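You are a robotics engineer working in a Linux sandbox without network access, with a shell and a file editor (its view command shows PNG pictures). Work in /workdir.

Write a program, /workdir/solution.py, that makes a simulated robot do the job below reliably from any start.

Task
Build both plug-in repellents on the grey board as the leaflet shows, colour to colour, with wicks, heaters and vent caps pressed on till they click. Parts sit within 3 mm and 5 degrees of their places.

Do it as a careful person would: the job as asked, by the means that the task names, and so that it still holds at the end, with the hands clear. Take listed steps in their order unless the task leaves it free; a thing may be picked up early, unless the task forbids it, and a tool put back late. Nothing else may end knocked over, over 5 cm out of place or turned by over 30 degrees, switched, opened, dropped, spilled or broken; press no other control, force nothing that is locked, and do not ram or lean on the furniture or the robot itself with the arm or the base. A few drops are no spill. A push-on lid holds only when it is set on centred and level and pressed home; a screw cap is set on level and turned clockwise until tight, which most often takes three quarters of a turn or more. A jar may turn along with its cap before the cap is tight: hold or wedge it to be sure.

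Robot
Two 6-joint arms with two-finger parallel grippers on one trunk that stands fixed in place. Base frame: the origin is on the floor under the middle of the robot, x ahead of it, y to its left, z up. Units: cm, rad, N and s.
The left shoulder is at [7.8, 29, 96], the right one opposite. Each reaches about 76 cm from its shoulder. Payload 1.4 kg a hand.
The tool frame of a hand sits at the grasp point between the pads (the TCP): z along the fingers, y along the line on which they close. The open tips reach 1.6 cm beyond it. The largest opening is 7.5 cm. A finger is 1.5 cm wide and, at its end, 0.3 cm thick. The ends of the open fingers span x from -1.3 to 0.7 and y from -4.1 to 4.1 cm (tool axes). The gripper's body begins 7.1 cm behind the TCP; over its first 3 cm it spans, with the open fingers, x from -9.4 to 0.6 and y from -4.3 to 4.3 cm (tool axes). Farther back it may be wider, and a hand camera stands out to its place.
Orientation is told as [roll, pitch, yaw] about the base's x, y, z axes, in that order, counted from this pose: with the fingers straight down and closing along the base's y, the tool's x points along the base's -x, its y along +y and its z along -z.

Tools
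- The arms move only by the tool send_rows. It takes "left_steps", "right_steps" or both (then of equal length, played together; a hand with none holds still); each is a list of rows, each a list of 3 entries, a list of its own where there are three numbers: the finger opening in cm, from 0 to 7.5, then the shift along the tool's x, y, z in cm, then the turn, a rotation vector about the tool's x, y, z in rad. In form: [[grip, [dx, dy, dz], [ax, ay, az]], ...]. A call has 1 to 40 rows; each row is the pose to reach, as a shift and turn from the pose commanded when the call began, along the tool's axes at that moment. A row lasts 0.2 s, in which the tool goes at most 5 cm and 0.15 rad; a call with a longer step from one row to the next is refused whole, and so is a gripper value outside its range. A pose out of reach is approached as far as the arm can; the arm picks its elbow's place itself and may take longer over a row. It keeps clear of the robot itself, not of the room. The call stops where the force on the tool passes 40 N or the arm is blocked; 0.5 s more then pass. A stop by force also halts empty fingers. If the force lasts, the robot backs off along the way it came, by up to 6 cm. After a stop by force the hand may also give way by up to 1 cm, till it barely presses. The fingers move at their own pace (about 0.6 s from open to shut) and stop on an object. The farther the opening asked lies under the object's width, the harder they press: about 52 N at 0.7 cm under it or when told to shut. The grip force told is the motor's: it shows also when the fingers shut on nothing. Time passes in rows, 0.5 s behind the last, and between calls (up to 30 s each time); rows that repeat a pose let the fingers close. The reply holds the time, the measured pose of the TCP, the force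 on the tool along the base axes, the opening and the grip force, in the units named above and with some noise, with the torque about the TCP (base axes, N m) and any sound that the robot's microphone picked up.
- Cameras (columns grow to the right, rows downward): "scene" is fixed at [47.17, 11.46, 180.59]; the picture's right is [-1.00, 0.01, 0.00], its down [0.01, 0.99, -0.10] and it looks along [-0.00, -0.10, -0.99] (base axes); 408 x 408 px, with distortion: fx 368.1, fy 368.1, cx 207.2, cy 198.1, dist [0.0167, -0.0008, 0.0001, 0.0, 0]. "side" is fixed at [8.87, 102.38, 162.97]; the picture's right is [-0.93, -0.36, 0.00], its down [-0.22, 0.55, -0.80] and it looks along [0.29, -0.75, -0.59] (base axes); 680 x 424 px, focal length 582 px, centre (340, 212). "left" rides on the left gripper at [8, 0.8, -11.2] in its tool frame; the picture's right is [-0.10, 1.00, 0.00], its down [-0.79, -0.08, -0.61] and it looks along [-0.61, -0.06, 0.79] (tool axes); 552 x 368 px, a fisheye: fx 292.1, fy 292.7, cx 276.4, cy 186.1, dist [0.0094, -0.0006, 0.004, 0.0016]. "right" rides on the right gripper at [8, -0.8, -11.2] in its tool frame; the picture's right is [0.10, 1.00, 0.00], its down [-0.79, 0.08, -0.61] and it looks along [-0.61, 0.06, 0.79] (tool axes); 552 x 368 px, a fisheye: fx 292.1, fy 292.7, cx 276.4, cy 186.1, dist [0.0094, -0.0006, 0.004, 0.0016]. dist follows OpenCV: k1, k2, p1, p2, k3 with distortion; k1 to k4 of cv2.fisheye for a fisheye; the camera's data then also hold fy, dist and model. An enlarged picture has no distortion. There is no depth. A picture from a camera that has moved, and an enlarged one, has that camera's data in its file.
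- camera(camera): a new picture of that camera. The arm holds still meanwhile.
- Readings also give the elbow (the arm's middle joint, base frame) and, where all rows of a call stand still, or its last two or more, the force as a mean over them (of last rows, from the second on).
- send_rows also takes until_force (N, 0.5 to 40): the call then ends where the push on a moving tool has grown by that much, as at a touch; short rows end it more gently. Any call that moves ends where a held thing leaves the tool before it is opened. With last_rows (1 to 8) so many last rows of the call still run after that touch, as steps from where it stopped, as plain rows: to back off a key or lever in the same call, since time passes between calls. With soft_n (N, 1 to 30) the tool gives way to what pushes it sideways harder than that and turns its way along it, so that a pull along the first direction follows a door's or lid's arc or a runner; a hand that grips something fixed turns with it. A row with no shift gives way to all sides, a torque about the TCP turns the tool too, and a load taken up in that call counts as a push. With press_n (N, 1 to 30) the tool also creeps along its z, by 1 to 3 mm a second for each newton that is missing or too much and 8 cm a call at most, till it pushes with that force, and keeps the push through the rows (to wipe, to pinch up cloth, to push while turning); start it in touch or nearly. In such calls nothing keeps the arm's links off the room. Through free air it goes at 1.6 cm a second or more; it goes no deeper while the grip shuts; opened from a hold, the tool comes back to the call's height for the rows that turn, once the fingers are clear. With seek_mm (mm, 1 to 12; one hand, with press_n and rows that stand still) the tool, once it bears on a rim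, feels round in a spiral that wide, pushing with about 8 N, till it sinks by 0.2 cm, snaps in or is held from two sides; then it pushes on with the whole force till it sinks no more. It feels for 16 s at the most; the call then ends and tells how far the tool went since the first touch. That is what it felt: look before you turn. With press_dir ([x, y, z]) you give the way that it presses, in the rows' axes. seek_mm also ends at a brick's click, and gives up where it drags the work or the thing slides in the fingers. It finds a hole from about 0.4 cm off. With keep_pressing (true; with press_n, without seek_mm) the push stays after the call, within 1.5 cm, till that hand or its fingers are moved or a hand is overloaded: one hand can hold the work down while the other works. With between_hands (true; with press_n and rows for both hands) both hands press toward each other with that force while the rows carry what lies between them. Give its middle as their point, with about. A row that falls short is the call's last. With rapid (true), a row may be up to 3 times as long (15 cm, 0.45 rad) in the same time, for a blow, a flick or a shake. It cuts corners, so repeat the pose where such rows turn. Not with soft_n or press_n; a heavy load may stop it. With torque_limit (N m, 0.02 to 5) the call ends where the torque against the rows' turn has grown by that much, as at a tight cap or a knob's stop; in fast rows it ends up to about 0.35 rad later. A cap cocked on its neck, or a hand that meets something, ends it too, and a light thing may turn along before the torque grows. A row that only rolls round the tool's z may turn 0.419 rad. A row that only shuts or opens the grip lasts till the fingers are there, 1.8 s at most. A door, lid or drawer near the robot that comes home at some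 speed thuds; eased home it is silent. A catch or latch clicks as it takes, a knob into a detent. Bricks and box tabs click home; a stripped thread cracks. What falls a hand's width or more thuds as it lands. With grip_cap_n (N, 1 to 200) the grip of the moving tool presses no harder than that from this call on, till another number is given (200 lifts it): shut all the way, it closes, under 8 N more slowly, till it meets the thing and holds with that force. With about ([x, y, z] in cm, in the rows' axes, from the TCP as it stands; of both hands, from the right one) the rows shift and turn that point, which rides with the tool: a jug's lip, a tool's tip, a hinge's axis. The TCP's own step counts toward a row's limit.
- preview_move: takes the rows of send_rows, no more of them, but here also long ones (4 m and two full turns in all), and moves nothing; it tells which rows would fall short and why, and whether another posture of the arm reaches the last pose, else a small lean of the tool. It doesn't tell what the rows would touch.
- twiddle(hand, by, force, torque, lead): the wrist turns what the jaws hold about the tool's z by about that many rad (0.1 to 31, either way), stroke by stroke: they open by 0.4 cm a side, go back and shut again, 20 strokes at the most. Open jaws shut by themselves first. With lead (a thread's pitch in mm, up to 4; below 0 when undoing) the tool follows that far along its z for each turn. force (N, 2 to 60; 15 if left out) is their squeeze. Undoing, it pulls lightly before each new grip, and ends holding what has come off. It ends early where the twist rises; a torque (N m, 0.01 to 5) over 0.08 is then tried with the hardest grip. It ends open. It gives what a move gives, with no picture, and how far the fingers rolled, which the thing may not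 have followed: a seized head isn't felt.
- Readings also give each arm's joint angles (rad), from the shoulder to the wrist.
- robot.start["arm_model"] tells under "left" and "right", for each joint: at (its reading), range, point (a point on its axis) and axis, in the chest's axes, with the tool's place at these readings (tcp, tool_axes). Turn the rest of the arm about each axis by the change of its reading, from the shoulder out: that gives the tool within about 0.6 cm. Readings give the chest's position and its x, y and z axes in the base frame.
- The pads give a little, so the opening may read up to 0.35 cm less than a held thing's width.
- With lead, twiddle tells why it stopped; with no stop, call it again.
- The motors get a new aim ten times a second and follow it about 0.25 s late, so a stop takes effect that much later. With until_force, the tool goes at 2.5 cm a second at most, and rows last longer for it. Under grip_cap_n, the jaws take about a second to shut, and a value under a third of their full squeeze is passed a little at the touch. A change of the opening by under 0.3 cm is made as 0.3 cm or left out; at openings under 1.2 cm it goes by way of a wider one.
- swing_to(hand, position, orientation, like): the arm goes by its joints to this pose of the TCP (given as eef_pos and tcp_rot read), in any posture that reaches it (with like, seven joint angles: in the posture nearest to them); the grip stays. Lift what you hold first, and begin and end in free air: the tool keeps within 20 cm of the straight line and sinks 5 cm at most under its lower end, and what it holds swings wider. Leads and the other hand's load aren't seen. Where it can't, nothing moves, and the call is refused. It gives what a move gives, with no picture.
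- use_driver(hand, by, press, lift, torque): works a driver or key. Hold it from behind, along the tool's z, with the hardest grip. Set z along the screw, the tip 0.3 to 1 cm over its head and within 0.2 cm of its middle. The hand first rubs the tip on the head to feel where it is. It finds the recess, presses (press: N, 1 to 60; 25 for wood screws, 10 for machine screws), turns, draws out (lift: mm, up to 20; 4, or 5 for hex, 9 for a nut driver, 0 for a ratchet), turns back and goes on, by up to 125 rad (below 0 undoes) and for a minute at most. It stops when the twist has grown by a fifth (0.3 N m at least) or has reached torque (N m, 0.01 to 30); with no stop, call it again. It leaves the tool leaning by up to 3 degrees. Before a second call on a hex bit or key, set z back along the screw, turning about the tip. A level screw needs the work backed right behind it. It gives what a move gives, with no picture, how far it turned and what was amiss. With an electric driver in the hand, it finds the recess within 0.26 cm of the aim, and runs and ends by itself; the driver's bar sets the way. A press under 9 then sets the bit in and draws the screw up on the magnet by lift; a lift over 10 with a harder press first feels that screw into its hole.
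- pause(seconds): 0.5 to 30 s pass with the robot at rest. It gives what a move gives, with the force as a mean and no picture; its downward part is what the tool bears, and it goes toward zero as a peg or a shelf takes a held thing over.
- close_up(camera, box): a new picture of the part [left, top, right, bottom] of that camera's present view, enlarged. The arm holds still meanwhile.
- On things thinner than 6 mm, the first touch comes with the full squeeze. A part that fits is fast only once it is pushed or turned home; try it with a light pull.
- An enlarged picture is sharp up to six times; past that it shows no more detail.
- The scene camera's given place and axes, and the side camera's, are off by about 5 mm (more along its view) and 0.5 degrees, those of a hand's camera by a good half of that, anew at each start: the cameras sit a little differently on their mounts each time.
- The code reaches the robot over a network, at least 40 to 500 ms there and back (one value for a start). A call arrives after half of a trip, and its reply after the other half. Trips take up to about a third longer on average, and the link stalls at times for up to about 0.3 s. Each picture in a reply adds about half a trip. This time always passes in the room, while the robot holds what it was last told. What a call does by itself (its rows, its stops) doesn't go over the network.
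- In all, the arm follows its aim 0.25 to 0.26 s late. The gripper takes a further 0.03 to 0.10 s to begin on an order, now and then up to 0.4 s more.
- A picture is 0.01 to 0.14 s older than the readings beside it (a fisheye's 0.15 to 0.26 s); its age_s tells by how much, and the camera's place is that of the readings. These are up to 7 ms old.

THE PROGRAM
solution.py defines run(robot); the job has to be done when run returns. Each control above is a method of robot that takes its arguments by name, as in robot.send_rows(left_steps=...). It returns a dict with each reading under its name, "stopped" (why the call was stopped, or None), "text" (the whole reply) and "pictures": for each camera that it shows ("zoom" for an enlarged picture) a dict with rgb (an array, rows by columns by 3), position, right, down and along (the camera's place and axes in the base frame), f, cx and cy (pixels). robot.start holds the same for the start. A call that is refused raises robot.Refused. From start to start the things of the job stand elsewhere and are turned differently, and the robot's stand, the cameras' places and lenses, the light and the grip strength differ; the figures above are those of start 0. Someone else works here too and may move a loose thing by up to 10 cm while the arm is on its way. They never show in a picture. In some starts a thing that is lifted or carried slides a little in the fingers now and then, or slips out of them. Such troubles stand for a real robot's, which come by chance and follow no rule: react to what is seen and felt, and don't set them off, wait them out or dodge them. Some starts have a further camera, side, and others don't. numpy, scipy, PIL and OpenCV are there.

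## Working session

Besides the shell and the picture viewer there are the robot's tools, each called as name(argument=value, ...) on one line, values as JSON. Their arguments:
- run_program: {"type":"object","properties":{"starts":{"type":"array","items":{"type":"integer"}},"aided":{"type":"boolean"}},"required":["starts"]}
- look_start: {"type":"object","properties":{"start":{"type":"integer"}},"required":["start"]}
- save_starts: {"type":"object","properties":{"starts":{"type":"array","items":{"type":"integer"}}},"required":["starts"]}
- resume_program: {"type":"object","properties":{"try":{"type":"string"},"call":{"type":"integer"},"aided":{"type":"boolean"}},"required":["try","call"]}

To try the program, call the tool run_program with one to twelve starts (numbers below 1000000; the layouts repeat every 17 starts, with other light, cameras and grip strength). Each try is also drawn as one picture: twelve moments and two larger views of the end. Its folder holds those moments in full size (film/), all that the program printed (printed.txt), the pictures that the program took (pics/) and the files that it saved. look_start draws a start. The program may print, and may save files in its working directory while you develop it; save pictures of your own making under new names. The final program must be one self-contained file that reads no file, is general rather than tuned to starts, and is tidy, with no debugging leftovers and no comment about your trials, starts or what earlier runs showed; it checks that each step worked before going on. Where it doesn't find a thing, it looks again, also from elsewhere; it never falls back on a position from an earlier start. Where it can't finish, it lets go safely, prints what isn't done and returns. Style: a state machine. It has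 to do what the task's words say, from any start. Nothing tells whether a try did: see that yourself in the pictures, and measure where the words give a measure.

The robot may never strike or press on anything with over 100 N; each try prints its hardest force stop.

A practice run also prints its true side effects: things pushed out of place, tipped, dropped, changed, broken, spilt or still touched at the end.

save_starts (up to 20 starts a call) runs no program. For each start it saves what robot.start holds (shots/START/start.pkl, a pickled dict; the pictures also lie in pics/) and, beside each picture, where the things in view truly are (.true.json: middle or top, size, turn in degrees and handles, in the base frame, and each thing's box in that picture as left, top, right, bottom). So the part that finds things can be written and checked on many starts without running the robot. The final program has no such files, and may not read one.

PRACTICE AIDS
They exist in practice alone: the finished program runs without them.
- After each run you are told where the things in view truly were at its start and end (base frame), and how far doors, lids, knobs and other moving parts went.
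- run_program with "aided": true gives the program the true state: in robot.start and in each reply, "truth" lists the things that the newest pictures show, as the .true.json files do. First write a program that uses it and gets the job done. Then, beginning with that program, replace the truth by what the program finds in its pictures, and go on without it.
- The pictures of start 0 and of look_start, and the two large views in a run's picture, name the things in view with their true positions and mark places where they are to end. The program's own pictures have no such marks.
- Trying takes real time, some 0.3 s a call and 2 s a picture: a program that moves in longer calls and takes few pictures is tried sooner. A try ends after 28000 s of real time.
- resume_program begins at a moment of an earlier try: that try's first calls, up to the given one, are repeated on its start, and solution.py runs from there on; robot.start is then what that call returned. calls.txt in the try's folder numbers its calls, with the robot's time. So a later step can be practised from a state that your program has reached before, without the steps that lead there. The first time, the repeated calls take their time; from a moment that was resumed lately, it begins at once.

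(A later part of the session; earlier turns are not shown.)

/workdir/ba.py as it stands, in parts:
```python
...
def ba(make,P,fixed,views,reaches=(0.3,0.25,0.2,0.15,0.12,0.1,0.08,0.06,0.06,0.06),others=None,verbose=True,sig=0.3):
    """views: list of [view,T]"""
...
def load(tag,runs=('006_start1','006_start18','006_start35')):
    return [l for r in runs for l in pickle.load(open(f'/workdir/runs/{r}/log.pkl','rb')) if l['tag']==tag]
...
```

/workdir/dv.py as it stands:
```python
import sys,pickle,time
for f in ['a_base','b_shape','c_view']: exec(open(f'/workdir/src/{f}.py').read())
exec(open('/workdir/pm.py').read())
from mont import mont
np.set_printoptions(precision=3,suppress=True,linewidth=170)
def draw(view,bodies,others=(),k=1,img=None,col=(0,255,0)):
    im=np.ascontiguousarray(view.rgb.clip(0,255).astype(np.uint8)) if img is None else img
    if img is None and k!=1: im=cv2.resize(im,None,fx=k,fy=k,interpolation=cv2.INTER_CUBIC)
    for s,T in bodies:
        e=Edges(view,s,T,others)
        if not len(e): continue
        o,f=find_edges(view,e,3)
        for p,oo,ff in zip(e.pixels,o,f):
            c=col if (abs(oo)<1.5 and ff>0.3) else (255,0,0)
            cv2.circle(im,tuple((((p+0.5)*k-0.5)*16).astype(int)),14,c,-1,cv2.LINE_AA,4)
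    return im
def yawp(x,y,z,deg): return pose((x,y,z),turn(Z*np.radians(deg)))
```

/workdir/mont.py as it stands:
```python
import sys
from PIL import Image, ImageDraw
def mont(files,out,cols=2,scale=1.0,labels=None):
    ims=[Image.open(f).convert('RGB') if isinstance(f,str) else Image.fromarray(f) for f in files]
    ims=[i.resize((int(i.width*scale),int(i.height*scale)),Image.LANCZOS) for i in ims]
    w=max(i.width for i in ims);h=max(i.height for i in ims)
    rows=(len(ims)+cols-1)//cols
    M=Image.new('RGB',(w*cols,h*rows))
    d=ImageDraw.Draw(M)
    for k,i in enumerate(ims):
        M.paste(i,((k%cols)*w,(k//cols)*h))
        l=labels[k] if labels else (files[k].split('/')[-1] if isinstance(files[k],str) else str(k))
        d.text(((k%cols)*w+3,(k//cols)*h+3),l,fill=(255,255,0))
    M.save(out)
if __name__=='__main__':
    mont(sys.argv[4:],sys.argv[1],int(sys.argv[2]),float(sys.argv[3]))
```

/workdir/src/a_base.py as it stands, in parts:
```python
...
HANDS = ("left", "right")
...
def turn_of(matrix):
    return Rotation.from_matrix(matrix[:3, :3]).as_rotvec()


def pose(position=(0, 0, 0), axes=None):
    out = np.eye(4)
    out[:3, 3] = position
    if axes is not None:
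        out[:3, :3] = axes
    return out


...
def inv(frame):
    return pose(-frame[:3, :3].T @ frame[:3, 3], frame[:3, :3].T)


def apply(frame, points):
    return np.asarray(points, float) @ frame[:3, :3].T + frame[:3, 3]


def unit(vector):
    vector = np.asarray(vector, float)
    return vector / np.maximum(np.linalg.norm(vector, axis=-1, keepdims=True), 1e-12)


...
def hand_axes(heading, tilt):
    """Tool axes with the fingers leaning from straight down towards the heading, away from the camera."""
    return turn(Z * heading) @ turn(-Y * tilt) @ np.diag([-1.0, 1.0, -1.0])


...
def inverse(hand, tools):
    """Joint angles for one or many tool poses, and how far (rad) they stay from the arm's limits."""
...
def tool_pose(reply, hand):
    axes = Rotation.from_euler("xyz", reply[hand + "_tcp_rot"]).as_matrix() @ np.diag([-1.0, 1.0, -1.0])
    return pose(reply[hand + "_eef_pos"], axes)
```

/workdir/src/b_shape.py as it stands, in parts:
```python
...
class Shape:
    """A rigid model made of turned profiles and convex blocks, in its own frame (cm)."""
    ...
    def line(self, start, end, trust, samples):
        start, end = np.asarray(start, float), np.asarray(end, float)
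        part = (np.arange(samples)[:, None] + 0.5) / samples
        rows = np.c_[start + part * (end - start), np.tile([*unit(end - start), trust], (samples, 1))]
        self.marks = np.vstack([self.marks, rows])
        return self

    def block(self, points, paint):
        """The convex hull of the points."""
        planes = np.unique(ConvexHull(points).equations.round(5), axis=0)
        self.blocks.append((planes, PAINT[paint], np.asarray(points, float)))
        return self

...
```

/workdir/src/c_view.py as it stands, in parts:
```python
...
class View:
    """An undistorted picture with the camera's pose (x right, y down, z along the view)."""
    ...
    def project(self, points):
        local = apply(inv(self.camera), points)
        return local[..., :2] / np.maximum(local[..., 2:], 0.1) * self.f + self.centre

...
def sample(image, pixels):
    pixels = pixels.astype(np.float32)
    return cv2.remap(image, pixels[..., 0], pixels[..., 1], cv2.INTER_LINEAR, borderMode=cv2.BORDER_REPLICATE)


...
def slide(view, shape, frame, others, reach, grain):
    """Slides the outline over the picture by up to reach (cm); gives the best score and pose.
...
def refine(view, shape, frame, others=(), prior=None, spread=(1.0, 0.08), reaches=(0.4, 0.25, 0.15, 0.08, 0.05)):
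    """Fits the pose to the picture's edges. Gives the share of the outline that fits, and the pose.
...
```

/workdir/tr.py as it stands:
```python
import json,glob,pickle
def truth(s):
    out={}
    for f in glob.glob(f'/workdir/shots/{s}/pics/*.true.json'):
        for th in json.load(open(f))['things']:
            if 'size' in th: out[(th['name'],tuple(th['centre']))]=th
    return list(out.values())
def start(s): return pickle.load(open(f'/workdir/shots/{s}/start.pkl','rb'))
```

run_program(starts=[1])

```text
start 1: the program ran to its end; ended at 21 s after 24 calls; force stops 0; side effects: none; picture: runs/007_start1/film.png
truly, at the start (base frame, cm): repellent board middle [53.5, 15.6, 77.2], turned -92.0 degrees; refill bottle middle [43.3, 54.4, 76.7], turned 77.0 degrees; refill bottle middle [37.0, 19.3, 76.7], turned -115.0 degrees; wick plug middle [37.8, 29.8, 75.1], turned 42.0 degrees; orange heater middle [55.5, 33.4, 79.7], turned -90.0 degrees; orange vent cap middle [51.2, 43.1, 74.8], turned -133.0 degrees; wick plug middle [54.5, -25.8, 75.1], turned -142.0 degrees; blue heater middle [56.3, -2.5, 79.7], turned -85.0 degrees; blue vent cap middle [38.6, 7.9, 74.8], turned -50.0 degrees; parts block middle [52.3, 33.4, 76.3], turned -90.0 degrees; parts block middle [53.1, -2.8, 76.3], turned -85.0 degrees
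truly, at the end (base frame, cm): repellent board middle [53.5, 15.6, 77.2], turned -92.0 degrees; refill bottle middle [43.3, 54.4, 76.7], turned 77.0 degrees; refill bottle middle [37.0, 19.3, 76.7], turned -115.0 degrees; wick plug middle [37.8, 29.8, 75.1], turned 42.0 degrees; orange heater middle [55.5, 33.4, 79.7], turned -90.0 degrees; orange vent cap middle [51.2, 43.1, 74.8], turned -133.0 degrees; wick plug middle [54.5, -25.8, 75.1], turned -142.0 degrees; blue heater middle [56.3, -2.5, 79.7], turned -85.0 degrees; blue vent cap middle [38.6, 7.9, 74.8], turned -50.0 degrees; pink gift box left lid wing middle [39.0, -53.8, 74.1], turned to 0.0 degrees (shut 90.0, open 0.0); pink gift box left back ear middle [38.0, -63.4, 74.1], turned to 0.0 degrees (shut 90.0, open 0.0); pink gift box lid flap middle [49.3, -45.2, 74.1], turned to 0.0 degrees (shut 90.0, open 0.0); pink gift box lid middle [49.3, -54.0, 74.1], turned to 0.0 degrees (shut 90.0, open 0.0); pink gift box back wall middle [49.3, -63.3, 74.1], turned to -0.0 degrees (shut 90.0, open 0.0); pink gift box left side middle [38.0, -73.2, 74.1], turned to 0.0 degrees (shut 90.0, open 0.0); parts block middle [52.3, 33.4, 76.3], turned -90.0 degrees
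truly, parts that move: pink gift box left lid wing turns from 90 (shut) to 0 (open) degrees: 0 at the start, 0 to 0 on the way, 0 at the end; pink gift box left back ear turns from 90 (shut) to 0 (open) degrees: 0 at the start, 0 to 0 on the way, 0 at the end; pink gift box lid flap turns from 90 (shut) to 0 (open) degrees: 0 at the start, 0 to 0 on the way, 0 at the end; pink gift box lid turns from 90 (shut) to 0 (open) degrees: 0 at the start, 0 to 0 on the way, 0 at the end; pink gift box back wall turns from 90 (shut) to 0 (open) degrees: -0 at the start, -0 to -0 on the way, -0 at the end; pink gift box left side turns from 90 (shut) to 0 (open) degrees: 0 at the start, 0 to 0 on the way, 0 at the end; pink gift box right lid wing turns from 90 (shut) to 0 (open) degrees: 0 at the start, 0 to 0 on the way, 0 at the end
1 0.8292418711829896
0 0.480259780611874
0 0.8402509065063055
2 -1.0068910495507868
it found no way there; nothing moved
```

```bash
cd /workdir; cat > t4.py <<'EOF'
from dv import *
import glob
L=pickle.load(open(sorted(glob.glob('runs/*_start1/log.pkl'))[-1],'rb')); ims=[]
for l in L:
    if l['tag']!='ext': continue
    v=View(l['pic']); T=tool_pose(l['read'],'left'); im=(255*(v.rgb/255)**0.6).astype(np.uint8).copy()
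    d=np.abs(T[:3,:3].T@unit(v.camera[:3,3]-T[:3,3])).argmax(); ax=[a for a in range(3) if a!=d]
    # resample onto the tool plane
    zoom=len(ims)%2; k=45 if zoom else 20; cz=-2 if zoom else -9
    g=np.stack(np.meshgrid(np.arange(600),np.arange(600)),-1)/k-300/k
    P=np.zeros((600,600,3))+[-1 if d!=0 else 0,0,cz if d!=2 else 0]; P[...,ax[0]]+=g[...,0]; P[...,ax[1]]+=g[...,1]
    o=sample(im,v.project(apply(T,P)))
    for a in range(-30,30):
        for j in (0,1):
            c=int((a-P[0,0,ax[j]])*k); col=(255,0,0) if a==0 else (255,255,0) if a%5==0 else (0,200,200)
            if 0<=c<600:
                if j==0: o[::4,c]=col
                else: o[c,::4]=col
    ims.append(o)
mont(ims,'v/a.png',3,1.0)
EOF
python3 t4.py
```

```text
(no output)
```

View /workdir/v/a.png

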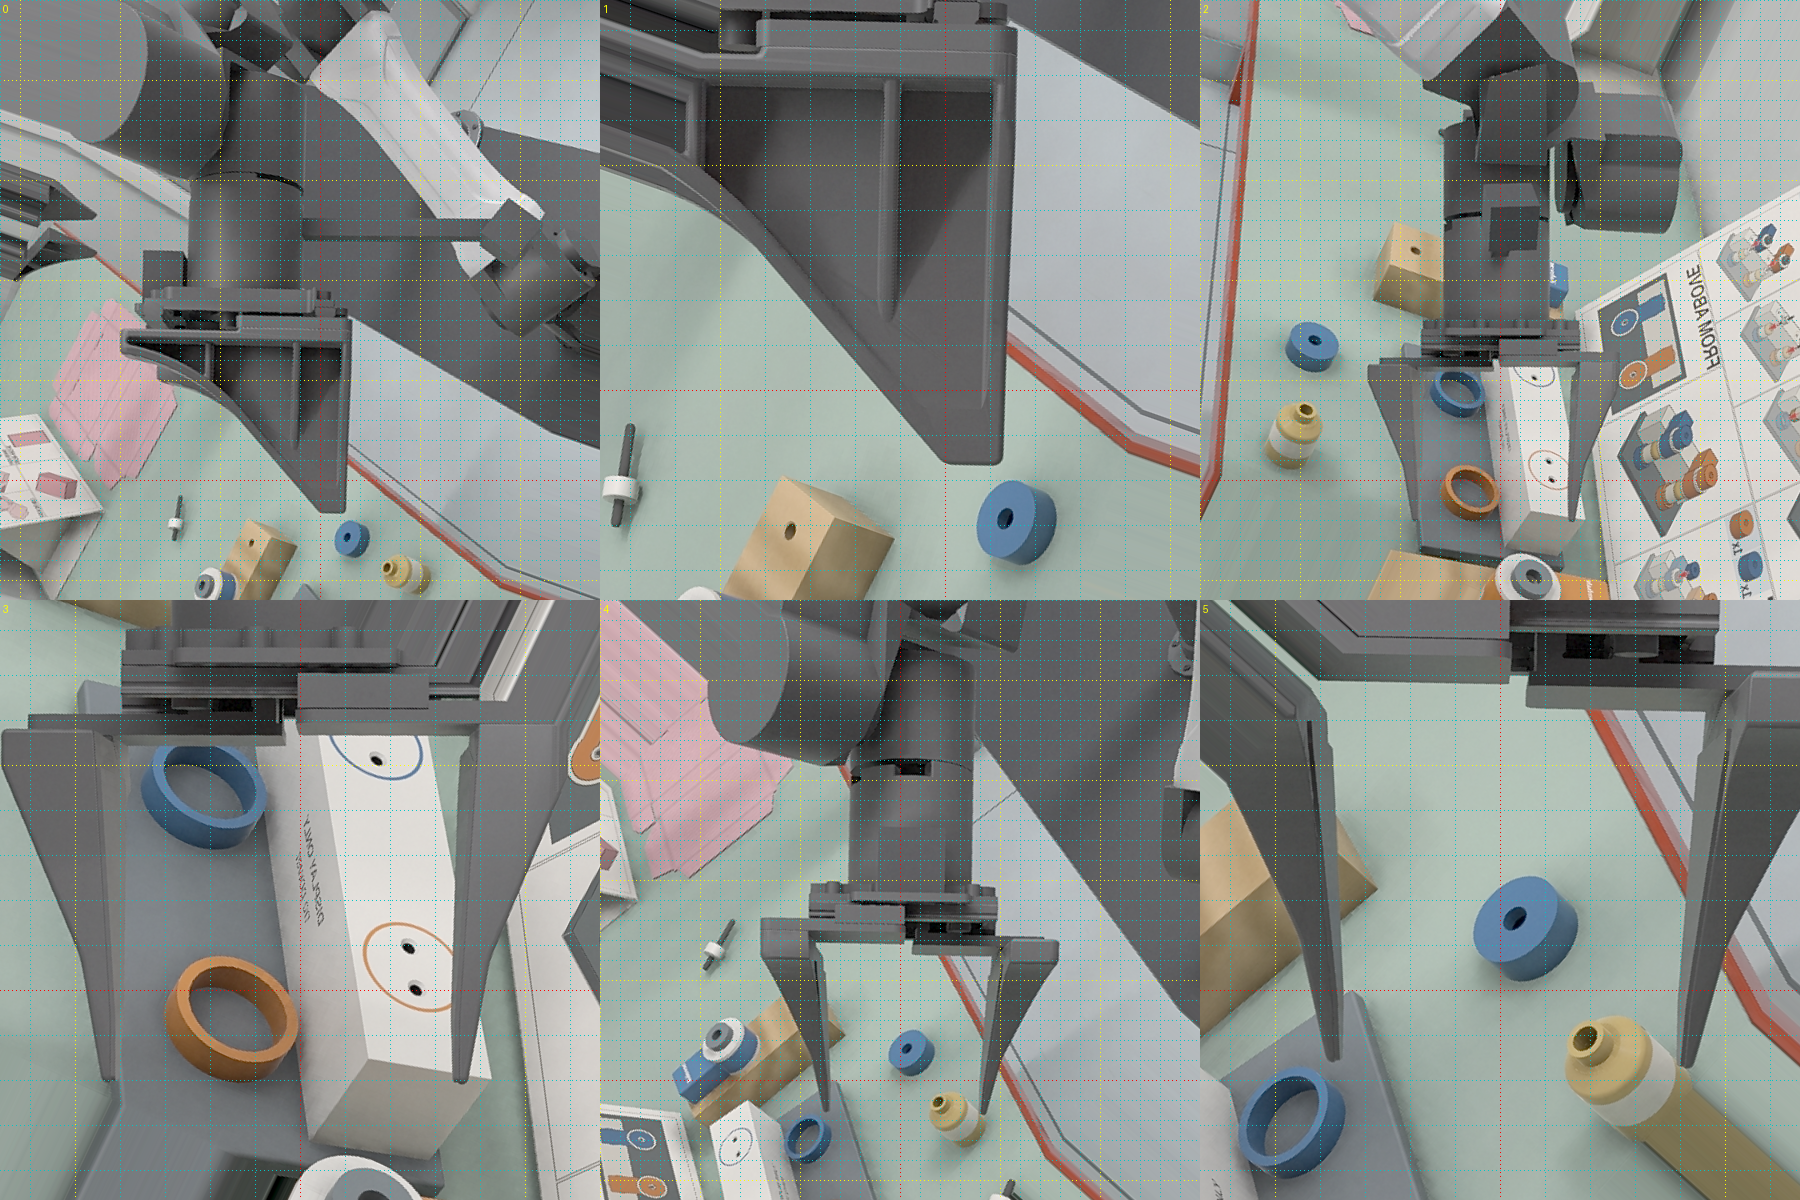

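```bash
cd /workdir; cat > t4.py <<'EOF'
from dv import *
L=pickle.load(open('runs/007_start1/log.pkl','rb')); ims=[]
for i in (0,1,3,5):
    l=L[i]; v=View(l['pic']); print(l['read']['left_finger_gap'],v.f,v.centre); im=(255*(v.rgb/255)**0.5).astype(np.uint8).copy()
    T=tool_pose(l['read'],'left'); g=l['read']['left_finger_gap']/2
    for s in (-1,1):
        for p in [(0.65,g,1.6),(-0.55,g,1.6),(0.65,g+0.3,1.6),(0.65,g,-1),(0.65,g+0.75,-1),(-2.8,g,-1),(-5.1,g,-3.6),(0.65,g,-6),(0.65,g+2.6,-6),(-10,g,-6.4)]:
            u=v.project(apply(T,np.array(p)*[1,s,1])); cv2.circle(im,tuple(u.astype(int)),2,(255,0,0),-1)
    ims.append(im)
mont(ims,'v/a.png',2,1.4)
EOF
python3 t4.py
```

```text
7.49 763.1 [276.5 264.2]
7.49 317.9 [237.2 158.8]
3.99 317.9 [237.2 158.8]
0.0 317.9 [237.2 158.8]
```

View /workdir/v/a.png

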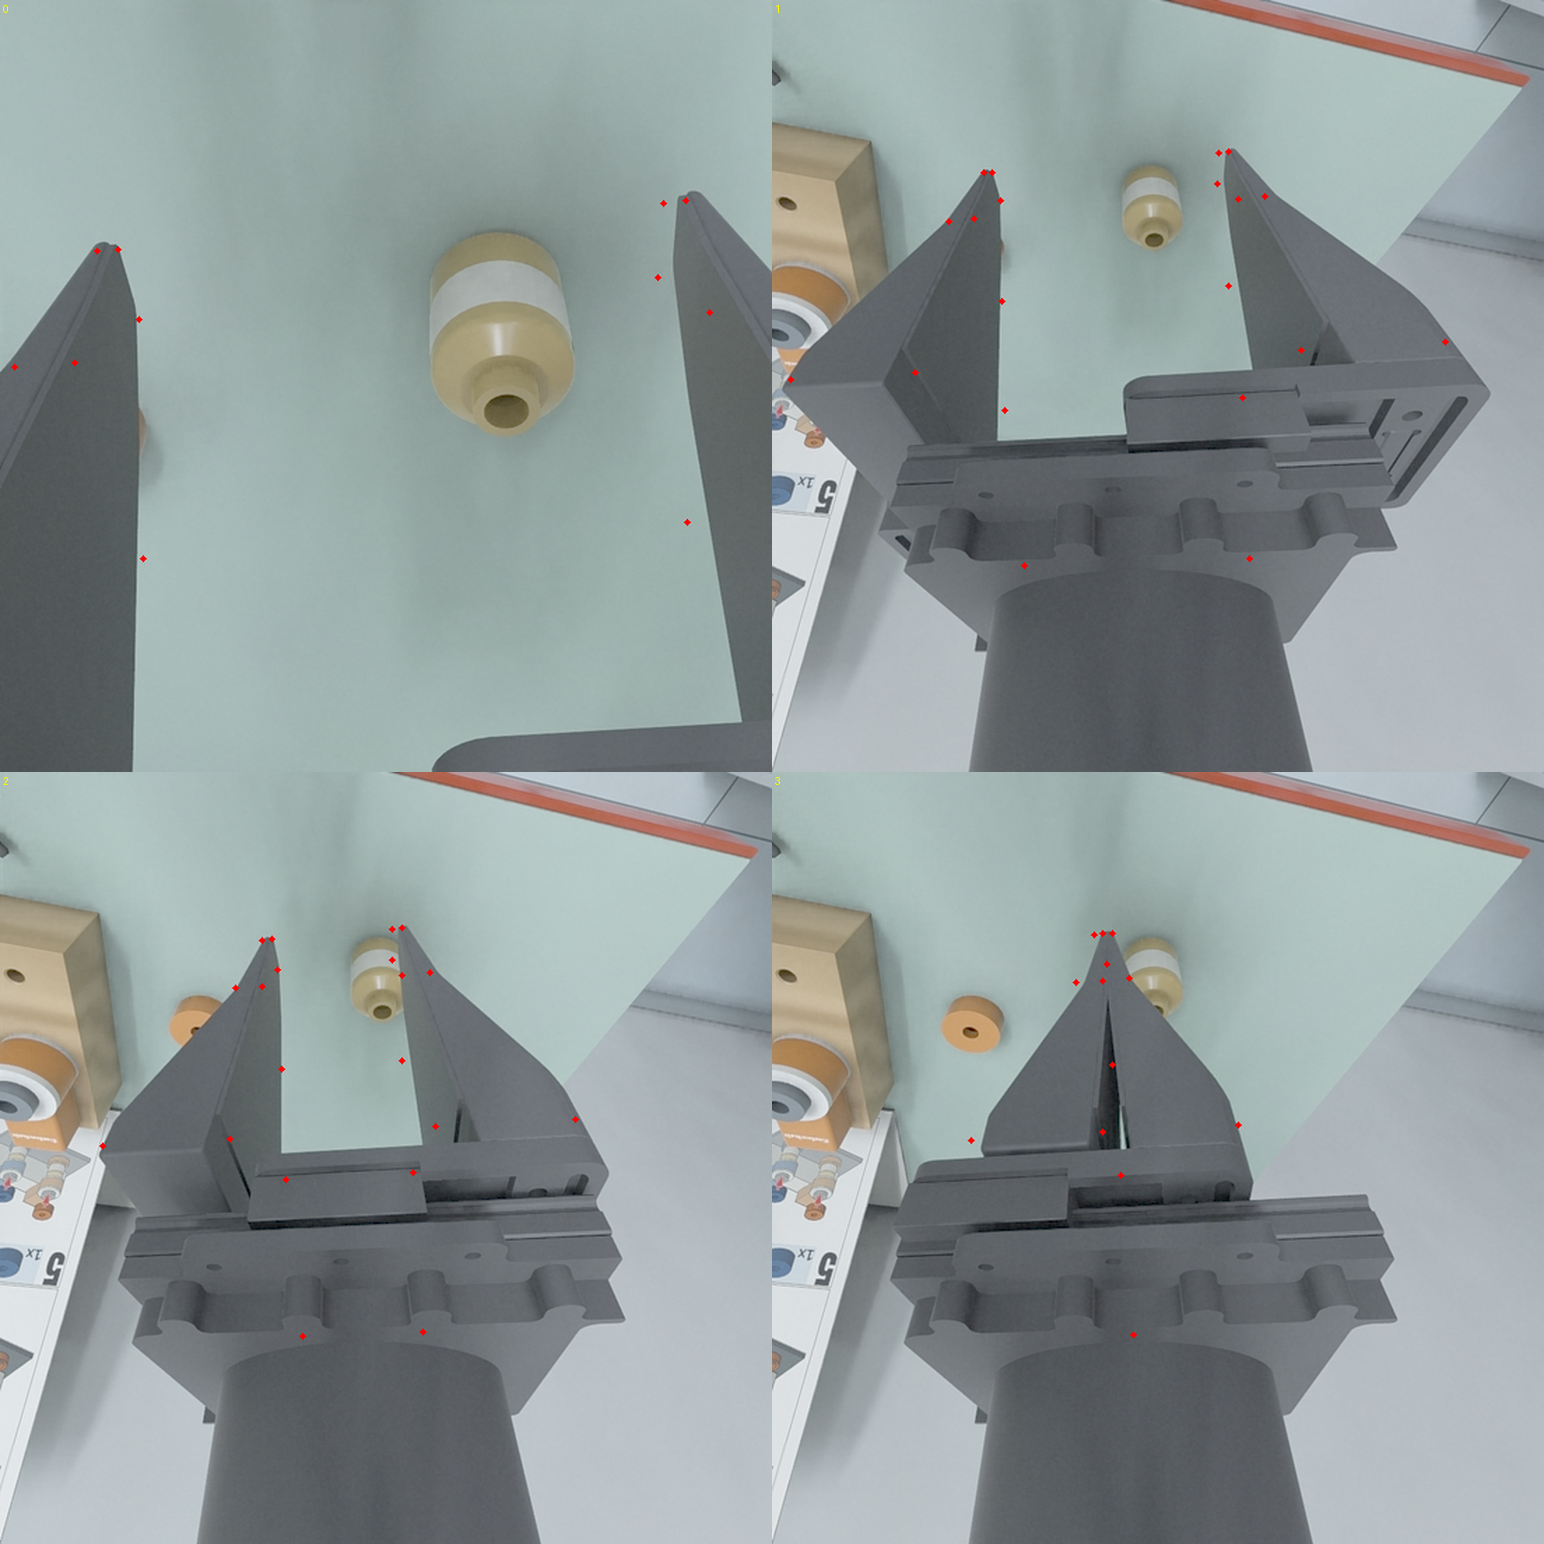

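```bash
cd /workdir; cat >> pm.py <<'EOF'
PF=dict(xf=0.65,zt=1.6,xb=-0.55,t0=0.3,i0=0.0,t1=0.75,x1=-2.7,i1=0.03,t2=2.7,x2=-6.6,i2=0.2,z1=-0.8,z2=-5.4,ib1=0.03,ib2=0.2,xf2=0.65)
def m_fingers(p,gap=7.49):
    s=Shape(); g=gap/2
    for d in (-1,1):
        lv=[[(p['xf'],d*(g+p['i0']),p['zt']),(p['xf'],d*(g+p['t0']),p['zt']),(p['xb'],d*(g+p['i0']),p['zt']),(p['xb'],d*(g+p['t0']),p['zt'])],
            [(p['xf'],d*(g+p['i1']),p['z1']),(p['xf'],d*(g+p['t1']),p['z1']),(p['x1'],d*(g+p['ib1']),p['z1']),(p['x1'],d*(g+p['t1']),p['z1'])],
            [(p['xf2'],d*(g+p['i2']),p['z2']),(p['xf2'],d*(g+p['t2']),p['z2']),(p['x2'],d*(g+p['ib2']),p['z2']),(p['x2'],d*(g+p['t2']),p['z2'])]]
        s.block(lv[0]+lv[1],'black').block(lv[1]+lv[2],'black')
        s.line(lv[0][0],lv[0][1],1,4).line(lv[0][0],lv[0][2],1,6).line(lv[0][1],lv[1][1],1,12).line(lv[0][2],lv[1][2],1,12).line(lv[1][1],lv[2][1],1,12).line(lv[1][2],lv[2][2],1,12)
    s.block(CORNERS*[10.25,13,3]+[-9.6,-6.5,-9.3],'black')
    return s
EOF
cat > t5.py <<'EOF'
from ba import *
from tr import *
import glob
def undist(p,f=600,n=560):
    g=(np.stack(np.meshgrid(np.arange(n),np.arange(n)),-1)+0.5-[n/2,n/2-100])/f
    r=np.linalg.norm(g,axis=-1)+1e-9; th=np.arctan(r); k=p['dist']; td=th*(1+k[0]*th**2+k[1]*th**4+k[2]*th**6+k[3]*th**8)
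    u=g*(td/r)[...,None]*[p['f'],p['fy']]+[p['cx'],p['cy']]-0.5
    return {**p,'rgb':cv2.remap(p['rgb'],u[...,0].astype(np.float32),u[...,1].astype(np.float32),cv2.INTER_CUBIC),'f':f,'cx':n/2,'cy':n/2-100}
V=[];T0=[]
S=m_fingers(PF)
for s in sorted(int(x.split('/')[1]) for x in glob.glob('shots/*'))[:30]:
    d=start(s)
    for h in HANDS:
        v=View(undist(d['pictures'][h])); T=tool_pose(d,h); v.camera=inv(T)@v.camera; T=np.eye(4)
        sc,T=slide(v,S,T,(),0.8,0.08); T=pose(T[:3,3]); q,T=refine(v,S,T,prior=np.eye(4),spread=(0.4,0.005),reaches=(0.3,0.2,0.15)); V.append([v,T])
import ba as B
P=dict(PF)
for it in range(5):
    P=ba(m_fingers,P,['xf','zt','i0','z2'],V,reaches=(0.15,),sig=0.1,verbose=it==4)
    for vt in V: q,vt[1]=refine(vt[0],m_fingers(P),vt[1],prior=np.eye(4),spread=(0.4,0.005),reaches=(0.15,0.1))
D=np.array([np.r_[T[:3,3],np.degrees(turn_of(T))] for v,T in V]); print(np.median(D,0),D.std(0))
L=pickle.load(open('runs/007_start1/log.pkl','rb')); ims=[]
for i in range(8):
    l=L[i]; v=View(l['pic']); v.camera=inv(tool_pose(l['read'],'left'))@v.camera; S=m_fingers(P,l['read']['left_finger_gap'])
    sc,T=slide(v,S,np.eye(4),(),0.8,0.08); q,T=refine(v,S,T,prior=np.eye(4),spread=(0.4,0.005),reaches=(0.3,0.2,0.1,0.05)); print(i,q,T[:3,3],np.degrees(turn_of(T)))
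    if i in (0,3): ims.append(draw(v,[(S,T)]))
ims.append(draw(V[3][0],[(m_fingers(P),V[3][1])]))
mont(ims,'v/a.png',3,1.0)
EOF
python3 t5.py
```

```text
{'xf': 0.65, 'zt': 1.6, 'xb': -0.538, 't0': 0.279, 'i0': 0.0, 't1': 0.762, 'x1': -2.708, 'i1': 0.03, 't2': 2.545, 'x2': -6.836, 'i2': 0.2, 'z1': -1.026, 'z2': -5.4, 'ib1': 0.049, 'ib2': 0.413, 'xf2': 0.704} [0.39 0.33 0.22 0.36 0.22 0.28 0.42 0.32 0.27 0.48 0.39 0.4  0.34 0.28 0.4  0.24 0.34 0.41 0.28 0.33 0.34 0.38 0.41 0.33 0.26 0.2  0.28 0.52 0.27 0.37 0.42 0.35 0.25
 0.28 0.25 0.32 0.4  0.29 0.22 0.28 0.42 0.31 0.25 0.28 0.21 0.31 0.33 0.21 0.31 0.21 0.26 0.2  0.27 0.29 0.42 0.47 0.5  0.33 0.39 0.28]
[-0.126 -0.032 -0.041  0.011  0.033 -0.002] [0.222 0.169 0.226 0.059 0.021 0.052]
0 0.8637556177429605 [ 0.303  0.107 -0.283] [ 0.05   0.058 -0.032]
1 0.8478686547347182 [ 0.291  0.112 -0.298] [ 0.051  0.031 -0.039]
2 0.8049231064577425 [ 0.307  0.117 -0.334] [ 0.05   0.066 -0.025]
3 0.8031465223798623 [ 0.288  0.123 -0.314] [ 0.056  0.04  -0.014]
4 0.5351374001390137 [-0.14   0.127  0.057] [-0.118 -0.03   0.015]
5 0.7032051282649033 [-0.144  0.127  0.033] [-0.059 -0.043  0.014]
6 0.8519695673710894 [ 0.283  0.142 -0.297] [ 0.026  0.065 -0.009]
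7 0.83494933997045 [ 0.27   0.147 -0.314] [ 0.024  0.048 -0.021]
```

View /workdir/v/a.png

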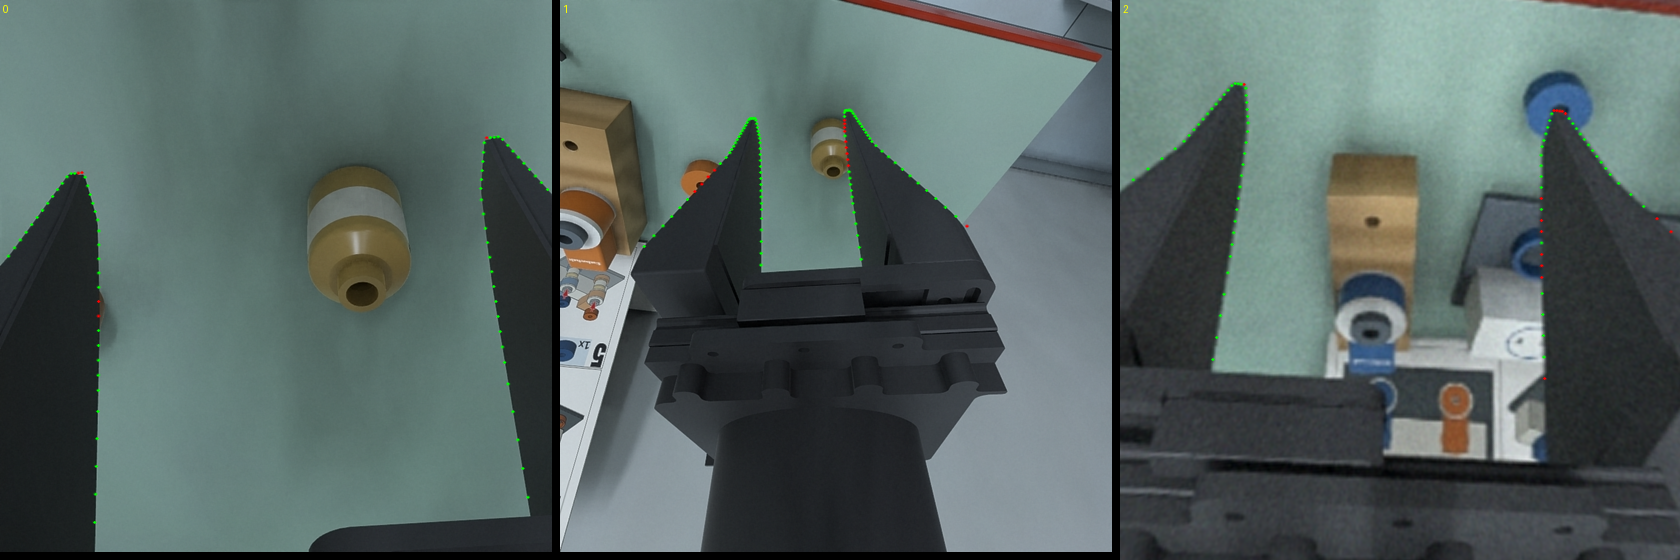

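```bash
cd /workdir
cat > x3.py <<'EOF'
import pickle, time
def eul(R): return Rotation.from_matrix(R@np.diag([-1.,1,-1])).as_euler('xyz').tolist()
def run(robot):
    log=[]
    np.set_printoptions(precision=3,suppress=True,linewidth=170)
    def show(tag,r,pic=False):
        T=tool_pose(r,'left'); q=inverse('left',T)[0]
        print(tag,r['clock'],T[:3,3],np.degrees(q).round(1),r['left_wrist_force'],r['left_wrist_torque'],r['stopped'])
        log.append(dict(tag=tag,hand='left',pic=robot.close_up(camera='left',box=[60,20,490,300])['pictures']['zoom'] if pic else None,read={k:v for k,v in r.items() if k!='pictures'}))
    def down(R,d,n=1,**k): return robot.send_rows(left_steps=[[0,(R.T@[0,0,-d*(i+1)/n]).tolist(),[0,0,0]] for i in range(n)],**k)
    robot.swing_to(hand='right',position=[14,-50,110],orientation=eul(hand_axes(-1.2,0.6)))
    robot.send_rows(left_steps=[[0,[0,0,0],[0,0,0]]])
    for head,tilt in ((-0.3,0.18),(-0.3,0.55),(-1.9,-0.75)):
        R=hand_axes(head,tilt); tip=np.array([47.5,15.6,75.2])
        r=robot.swing_to(hand='left',position=(tip+[0,0,12]).tolist(),orientation=eul(R))
        r=down(R,9,4); show('above',r,True)
        r=down(R,4,10,until_force=4); show('touch',r,True); print([l for l in r['text'].split('\n') if not l.startswith(('left_','right_','chest'))])
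        for k in range(7):
            r=down(R,0.4,2); show('step',r,k in(2,6))
            if r['left_wrist_force'][2]>25 or r['stopped']: break
        r=down(R,-4,3); show('up',r)
        r=robot.send_rows(left_steps=[[0,[0,0,0],[0,0,0]]]*12,press_n=20,press_dir=(R.T@[0,0,-1]).tolist(),keep_pressing=True); show('press',r,True); print([l for l in r['text'].split('\n') if not l.startswith(('left_','right_','chest'))])
        r=down(R,-0.1); show('after',r)
        r=down(R,-12,4); show('up',r)
    pickle.dump(log,open('log.pkl','wb'))
EOF
cat src/a_base.py x3.py > solution.py
```

```text
(no output)
```

run_program(starts=[1,18])

```text
start 1: the program ran to its end; ended at 65 s after 51 calls; force stops 0; side effects: none; picture: runs/008_start1/film.png
truly, at the start (base frame, cm): repellent board middle [53.5, 15.6, 77.2], turned -92.0 degrees; refill bottle middle [43.3, 54.4, 76.7], turned 77.0 degrees; refill bottle middle [37.0, 19.3, 76.7], turned -115.0 degrees; wick plug middle [37.8, 29.8, 75.1], turned 42.0 degrees; orange heater middle [55.5, 33.4, 79.7], turned -90.0 degrees; orange vent cap middle [51.2, 43.1, 74.8], turned -133.0 degrees; wick plug middle [54.5, -25.8, 75.1], turned -142.0 degrees; blue heater middle [56.3, -2.5, 79.7], turned -85.0 degrees; blue vent cap middle [38.6, 7.9, 74.8], turned -50.0 degrees; parts block middle [52.3, 33.4, 76.3], turned -90.0 degrees; parts block middle [53.1, -2.8, 76.3], turned -85.0 degrees
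truly, at the end (base frame, cm): repellent board middle [53.5, 15.6, 77.2], turned -92.0 degrees; refill bottle middle [43.3, 54.4, 76.7], turned 77.0 degrees; refill bottle middle [37.0, 19.3, 76.7], turned -115.0 degrees; wick plug middle [37.8, 29.8, 75.1], turned 42.0 degrees; orange heater middle [55.5, 33.4, 79.7], turned -90.0 degrees; orange vent cap middle [51.2, 43.1, 74.8], turned -133.0 degrees; wick plug middle [54.5, -25.8, 75.1], turned -142.0 degrees; blue heater middle [56.3, -2.5, 79.7], turned -85.0 degrees; blue vent cap middle [38.6, 7.9, 74.8], turned -50.0 degrees; parts block middle [52.3, 33.4, 76.3], turned -90.0 degrees; parts block middle [53.1, -2.8, 76.3], turned -85.0 degrees; leaflet middle [74.4, 15.4, 87.3], turned -88.0 degrees; pink gift box left lid wing middle [39.0, -53.8, 74.1], turned to 0.0 degrees (shut 90.0, open 0.0)
truly, parts that move: pink gift box left lid wing turns from 90 (shut) to 0 (open) degrees: 0 at the start, 0 to 0 on the way, 0 at the end
7, 3.6, 30.7] [0.01, 0.04, 0.04] None
up 35.5 [47.48 15.57 79.42] [-19.3  31.6 112.4   4.5  -1.   -2.1] [-0.4, -1.2, -1.3] [0.01, -0.01, -0.03] None
press 38.7 [47.35 15.63 76.61] [-19.3  35.7 113.6  -0.5  -1.   -2.2] [-7.9, 2.3, 18.4] [0.02, 0.09, -0.01] None
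['clock: 38.7', "left joints allow a turn about the tool's z of: [2.094, -2.094]"]
after 40.2 [47.34 15.62 76.62] [-19.4  35.7 113.6  -0.5  -1.   -2.2] [-7.1, 1.5, 19.8] [0.03, 0.08, 0.0] None
up 41.8 [47.39 15.6  87.83] [-19.3  21.9 104.9  21.8  -0.9  -2. ] [-0.1, -0.2, -1.7] [-0.06, 0.02, -0.03] None
above 44.9 [47.41 15.59 78.3 ] [-37.4  66.3  65.7  64.4 -39.8  65. ] [-0.8, 1.1, 1.2] [0.01, 0.01, 0.05] None
touch 47.2 [47.34 15.78 77.35] [-37.5  67.7  65.9  63.3 -40.7  65.1] [1.5, -1.4, 0.4] [-0.01, 0.01, -0.04] stopped in row 5 (left hand): the force on the tool changed by as much as was asked; the commanded pose now lies on the row's line, as far along as the tool got
['clock: 47.2', "left joints allow a turn about the tool's z of: [0.873, -3.316]", "stopped in row 5 (left hand): the force on the tool changed by as much as was asked; the commanded pose now lies on the row's line, as far along as the tool got"]
step 48.8 [47.46 15.65 77.26] [-37.5  68.2  65.1  63.6 -40.6  65. ] [-1.7, 0.5, 2.0] [0.04, 0.03, -0.01] None
step 50.0 [47.5  15.71 77.21] [-37.6  68.6  64.8  63.9 -41.3  65. ] [-2.8, -0.3, 4.4] [-0.01, 0.04, -0.01] None
step 51.2 [47.56 15.76 77.12] [-37.7  69.1  64.7  63.7 -42.2  64.9] [-1.2, -4.0, 6.7] [-0.05, 0.02, 0.02] None
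step 52.9 [47.58 15.8  77.05] [-37.6  69.3  64.6  63.7 -42.3  65. ] [-4.5, -0.9, 12.7] [-1.23, 0.08, -0.45] None
step 54.1 [47.58 15.79 76.97] [-37.7  69.6  64.2  64.1 -42.4  64.9] [-5.5, -1.6, 16.8] [-1.73, 0.18, -0.48] None
step 55.3 [47.61 15.73 76.9 ] [-37.7  69.8  64.   64.1 -42.6  64.9] [-6.4, -1.5, 21.2] [-2.36, 0.28, -0.7] None
step 56.5 [47.61 15.72 76.86] [-37.8  70.2  63.3  64.7 -42.6  64.9] [-6.6, -2.3, 25.8] [-2.82, 0.41, -0.7] None
up 58.4 [47.57 15.59 78.47] [-37.5  66.6  65.2  64.7 -40.6  65. ] [0.7, 0.3, -1.4] [-0.02, -0.06, 0.0] None
press 61.6 [47.63 15.71 76.94] [-37.8  69.9  63.8  64.3 -42.5  65. ] [-4.8, -1.5, 20.7] [-2.21, 0.34, -0.58] None
['clock: 61.6', "left joints allow a turn about the tool's z of: [0.873, -3.316]"]
after 63.1 [47.61 15.71 76.96] [-37.8  69.7  64.1  64.  -42.5  65.1] [-1.7, -3.1, 19.3] [-2.0, 0.65, -0.12] None
up 64.7 [47.54 15.59 87.  ] [-37.5  57.3  62.6  76.5 -40.5  65.3] [1.0, -1.8, -1.5] [0.0, -0.01, -0.03] None

start 18: the program ran to its end; ended at 63 s after 50 calls; force stops 0; side effects: none; picture: runs/008_start18/film.png
truly, at the start (base frame, cm): repellent board middle [53.5, 15.6, 77.2], turned -92.0 degrees; refill bottle middle [43.3, 54.4, 76.7], turned 77.0 degrees; refill bottle middle [37.0, 19.3, 76.7], turned -115.0 degrees; wick plug middle [37.8, 29.8, 75.1], turned 42.0 degrees; orange heater middle [55.5, 33.4, 79.7], turned -90.0 degrees; orange vent cap middle [51.2, 43.1, 74.8], turned -133.0 degrees; wick plug middle [54.5, -25.8, 75.1], turned -142.0 degrees; blue heater middle [56.3, -2.5, 79.7], turned -85.0 degrees; blue vent cap middle [38.6, 7.9, 74.8], turned -50.0 degrees; parts block middle [53.1, -2.8, 76.3], turned -85.0 degrees; parts block middle [52.3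, 33.4, 76.3], turned -90.0 degrees
truly, at the end (base frame, cm): repellent board middle [53.5, 15.6, 77.2], turned -92.0 degrees; refill bottle middle [43.3, 54.4, 76.7], turned 77.0 degrees; refill bottle middle [37.0, 19.3, 76.7], turned -115.0 degrees; wick plug middle [37.8, 29.8, 75.1], turned 42.0 degrees; orange heater middle [55.5, 33.4, 79.7], turned -90.0 degrees; orange vent cap middle [51.2, 43.1, 74.8], turned -133.0 degrees; wick plug middle [54.5, -25.8, 75.1], turned -142.0 degrees; blue heater middle [56.3, -2.5, 79.7], turned -85.0 degrees; blue vent cap middle [38.6, 7.9, 74.8], turned -50.0 degrees; parts block middle [52.3, 33.4, 76.3], turned -90.0 degrees; parts block middle [53.1, -2.8, 76.3], turned -85.0 degrees; leaflet middle [74.4, 15.4, 87.3], turned -88.0 degrees; pink gift box left lid wing middle [39.0, -53.8, 74.1], turned to 0.0 degrees (shut 90.0, open 0.0)
truly, parts that move: pink gift box left lid wing turns from 90 (shut) to 0 (open) degrees: 0 at the start, 0 to 0 on the way, 0 at the end
] [-14.0, 5.8, 27.3] [0.04, 0.1, 0.02] None
up 34.4 [47.43 15.65 79.47] [-19.3  31.5 112.3   5.   -0.9  -1.9] [-0.1, -0.6, -1.3] [-0.02, -0.04, 0.03] None
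press 37.6 [47.37 15.66 76.6 ] [-19.2  35.8 113.4  -0.3  -0.8  -1.8] [-6.8, 2.9, 18.1] [0.06, 0.08, 0.05] None
['clock: 37.6', "left joints allow a turn about the tool's z of: [2.094, -2.094]"]
after 39.0 [47.35 15.61 76.57] [-19.3  35.8 113.5  -0.4  -0.8  -1.9] [-8.6, 3.6, 20.3] [0.06, 0.06, 0.02] None
up 40.6 [47.29 15.63 87.83] [-19.3  21.8 105.1  21.9  -0.8  -1.8] [0.3, 0.5, 0.1] [0.0, -0.01, 0.0] None
above 43.7 [47.45 15.48 78.29] [-37.5  66.5  65.2  64.7 -39.8  65.1] [-0.7, 0.0, 0.7] [0.01, -0.01, -0.01] None
touch 45.9 [47.55 15.57 77.35] [-37.5  68.2  64.7  63.8 -40.7  65.2] [1.1, -1.3, 0.0] [0.0, 0.0, 0.0] stopped in row 5 (left hand): the force on the tool changed by as much as was asked; the commanded pose now lies on the row's line, as far along as the tool got
['clock: 45.9', "left joints allow a turn about the tool's z of: [0.873, -3.316]", "stopped in row 5 (left hand): the force on the tool changed by as much as was asked; the commanded pose now lies on the row's line, as far along as the tool got"]
step 47.5 [47.64 15.57 77.25] [-37.5  68.7  64.2  64.  -40.9  65.1] [-1.0, -0.5, 3.3] [-0.08, 0.04, 0.02] None
step 48.8 [47.66 15.62 77.22] [-37.6  68.7  64.5  63.7 -41.4  65.2] [-0.5, -1.8, 3.2] [-0.02, 0.01, 0.02] None
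step 50.0 [47.69 15.73 77.15] [-37.6  69.3  64.2  63.9 -42.2  65. ] [-2.7, -1.3, 7.5] [0.03, 0.04, -0.01] None
step 51.6 [47.74 15.78 77.06] [-37.6  69.3  64.5  63.4 -42.6  65.1] [-1.9, -2.2, 13.6] [-1.26, 0.14, -0.18] None
step 52.9 [47.75 15.68 76.99] [-37.7  69.7  63.9  63.9 -42.6  65.1] [-4.5, -0.7, 16.7] [-1.69, 0.21, -0.42] None
step 54.1 [47.76 15.65 76.92] [-37.7  70.3  63.1  64.5 -42.7  65. ] [-4.1, -1.3, 22.6] [-2.31, 0.39, -0.52] None
step 55.3 [47.76 15.65 76.9 ] [-37.8  70.5  62.8  64.8 -42.8  65. ] [-4.3, -2.4, 25.5] [-2.66, 0.65, -0.26] None
up 57.1 [47.53 15.59 78.52] [-37.6  66.5  65.4  64.8 -40.9  65.2] [0.1, -1.0, -0.6] [0.01, -0.04, 0.01] None
press 60.3 [47.62 15.73 76.95] [-37.8  69.9  63.8  64.4 -42.6  65.2] [-1.7, -3.8, 19.7] [-2.06, 0.68, -0.12] None
['clock: 60.3', "left joints allow a turn about the tool's z of: [0.873, -3.316]"]
after 61.7 [47.62 15.72 76.97] [-37.7  69.9  63.8  64.4 -42.5  65.1] [-1.6, -3.9, 18.5] [-1.9, 0.64, -0.18] None
up 63.3 [47.49 15.86 87.34] [-37.3  56.6  63.5  76.4 -40.8  65.5] [1.5, -1.6, -1.0] [-0.04, 0.02, 0.01] None
```

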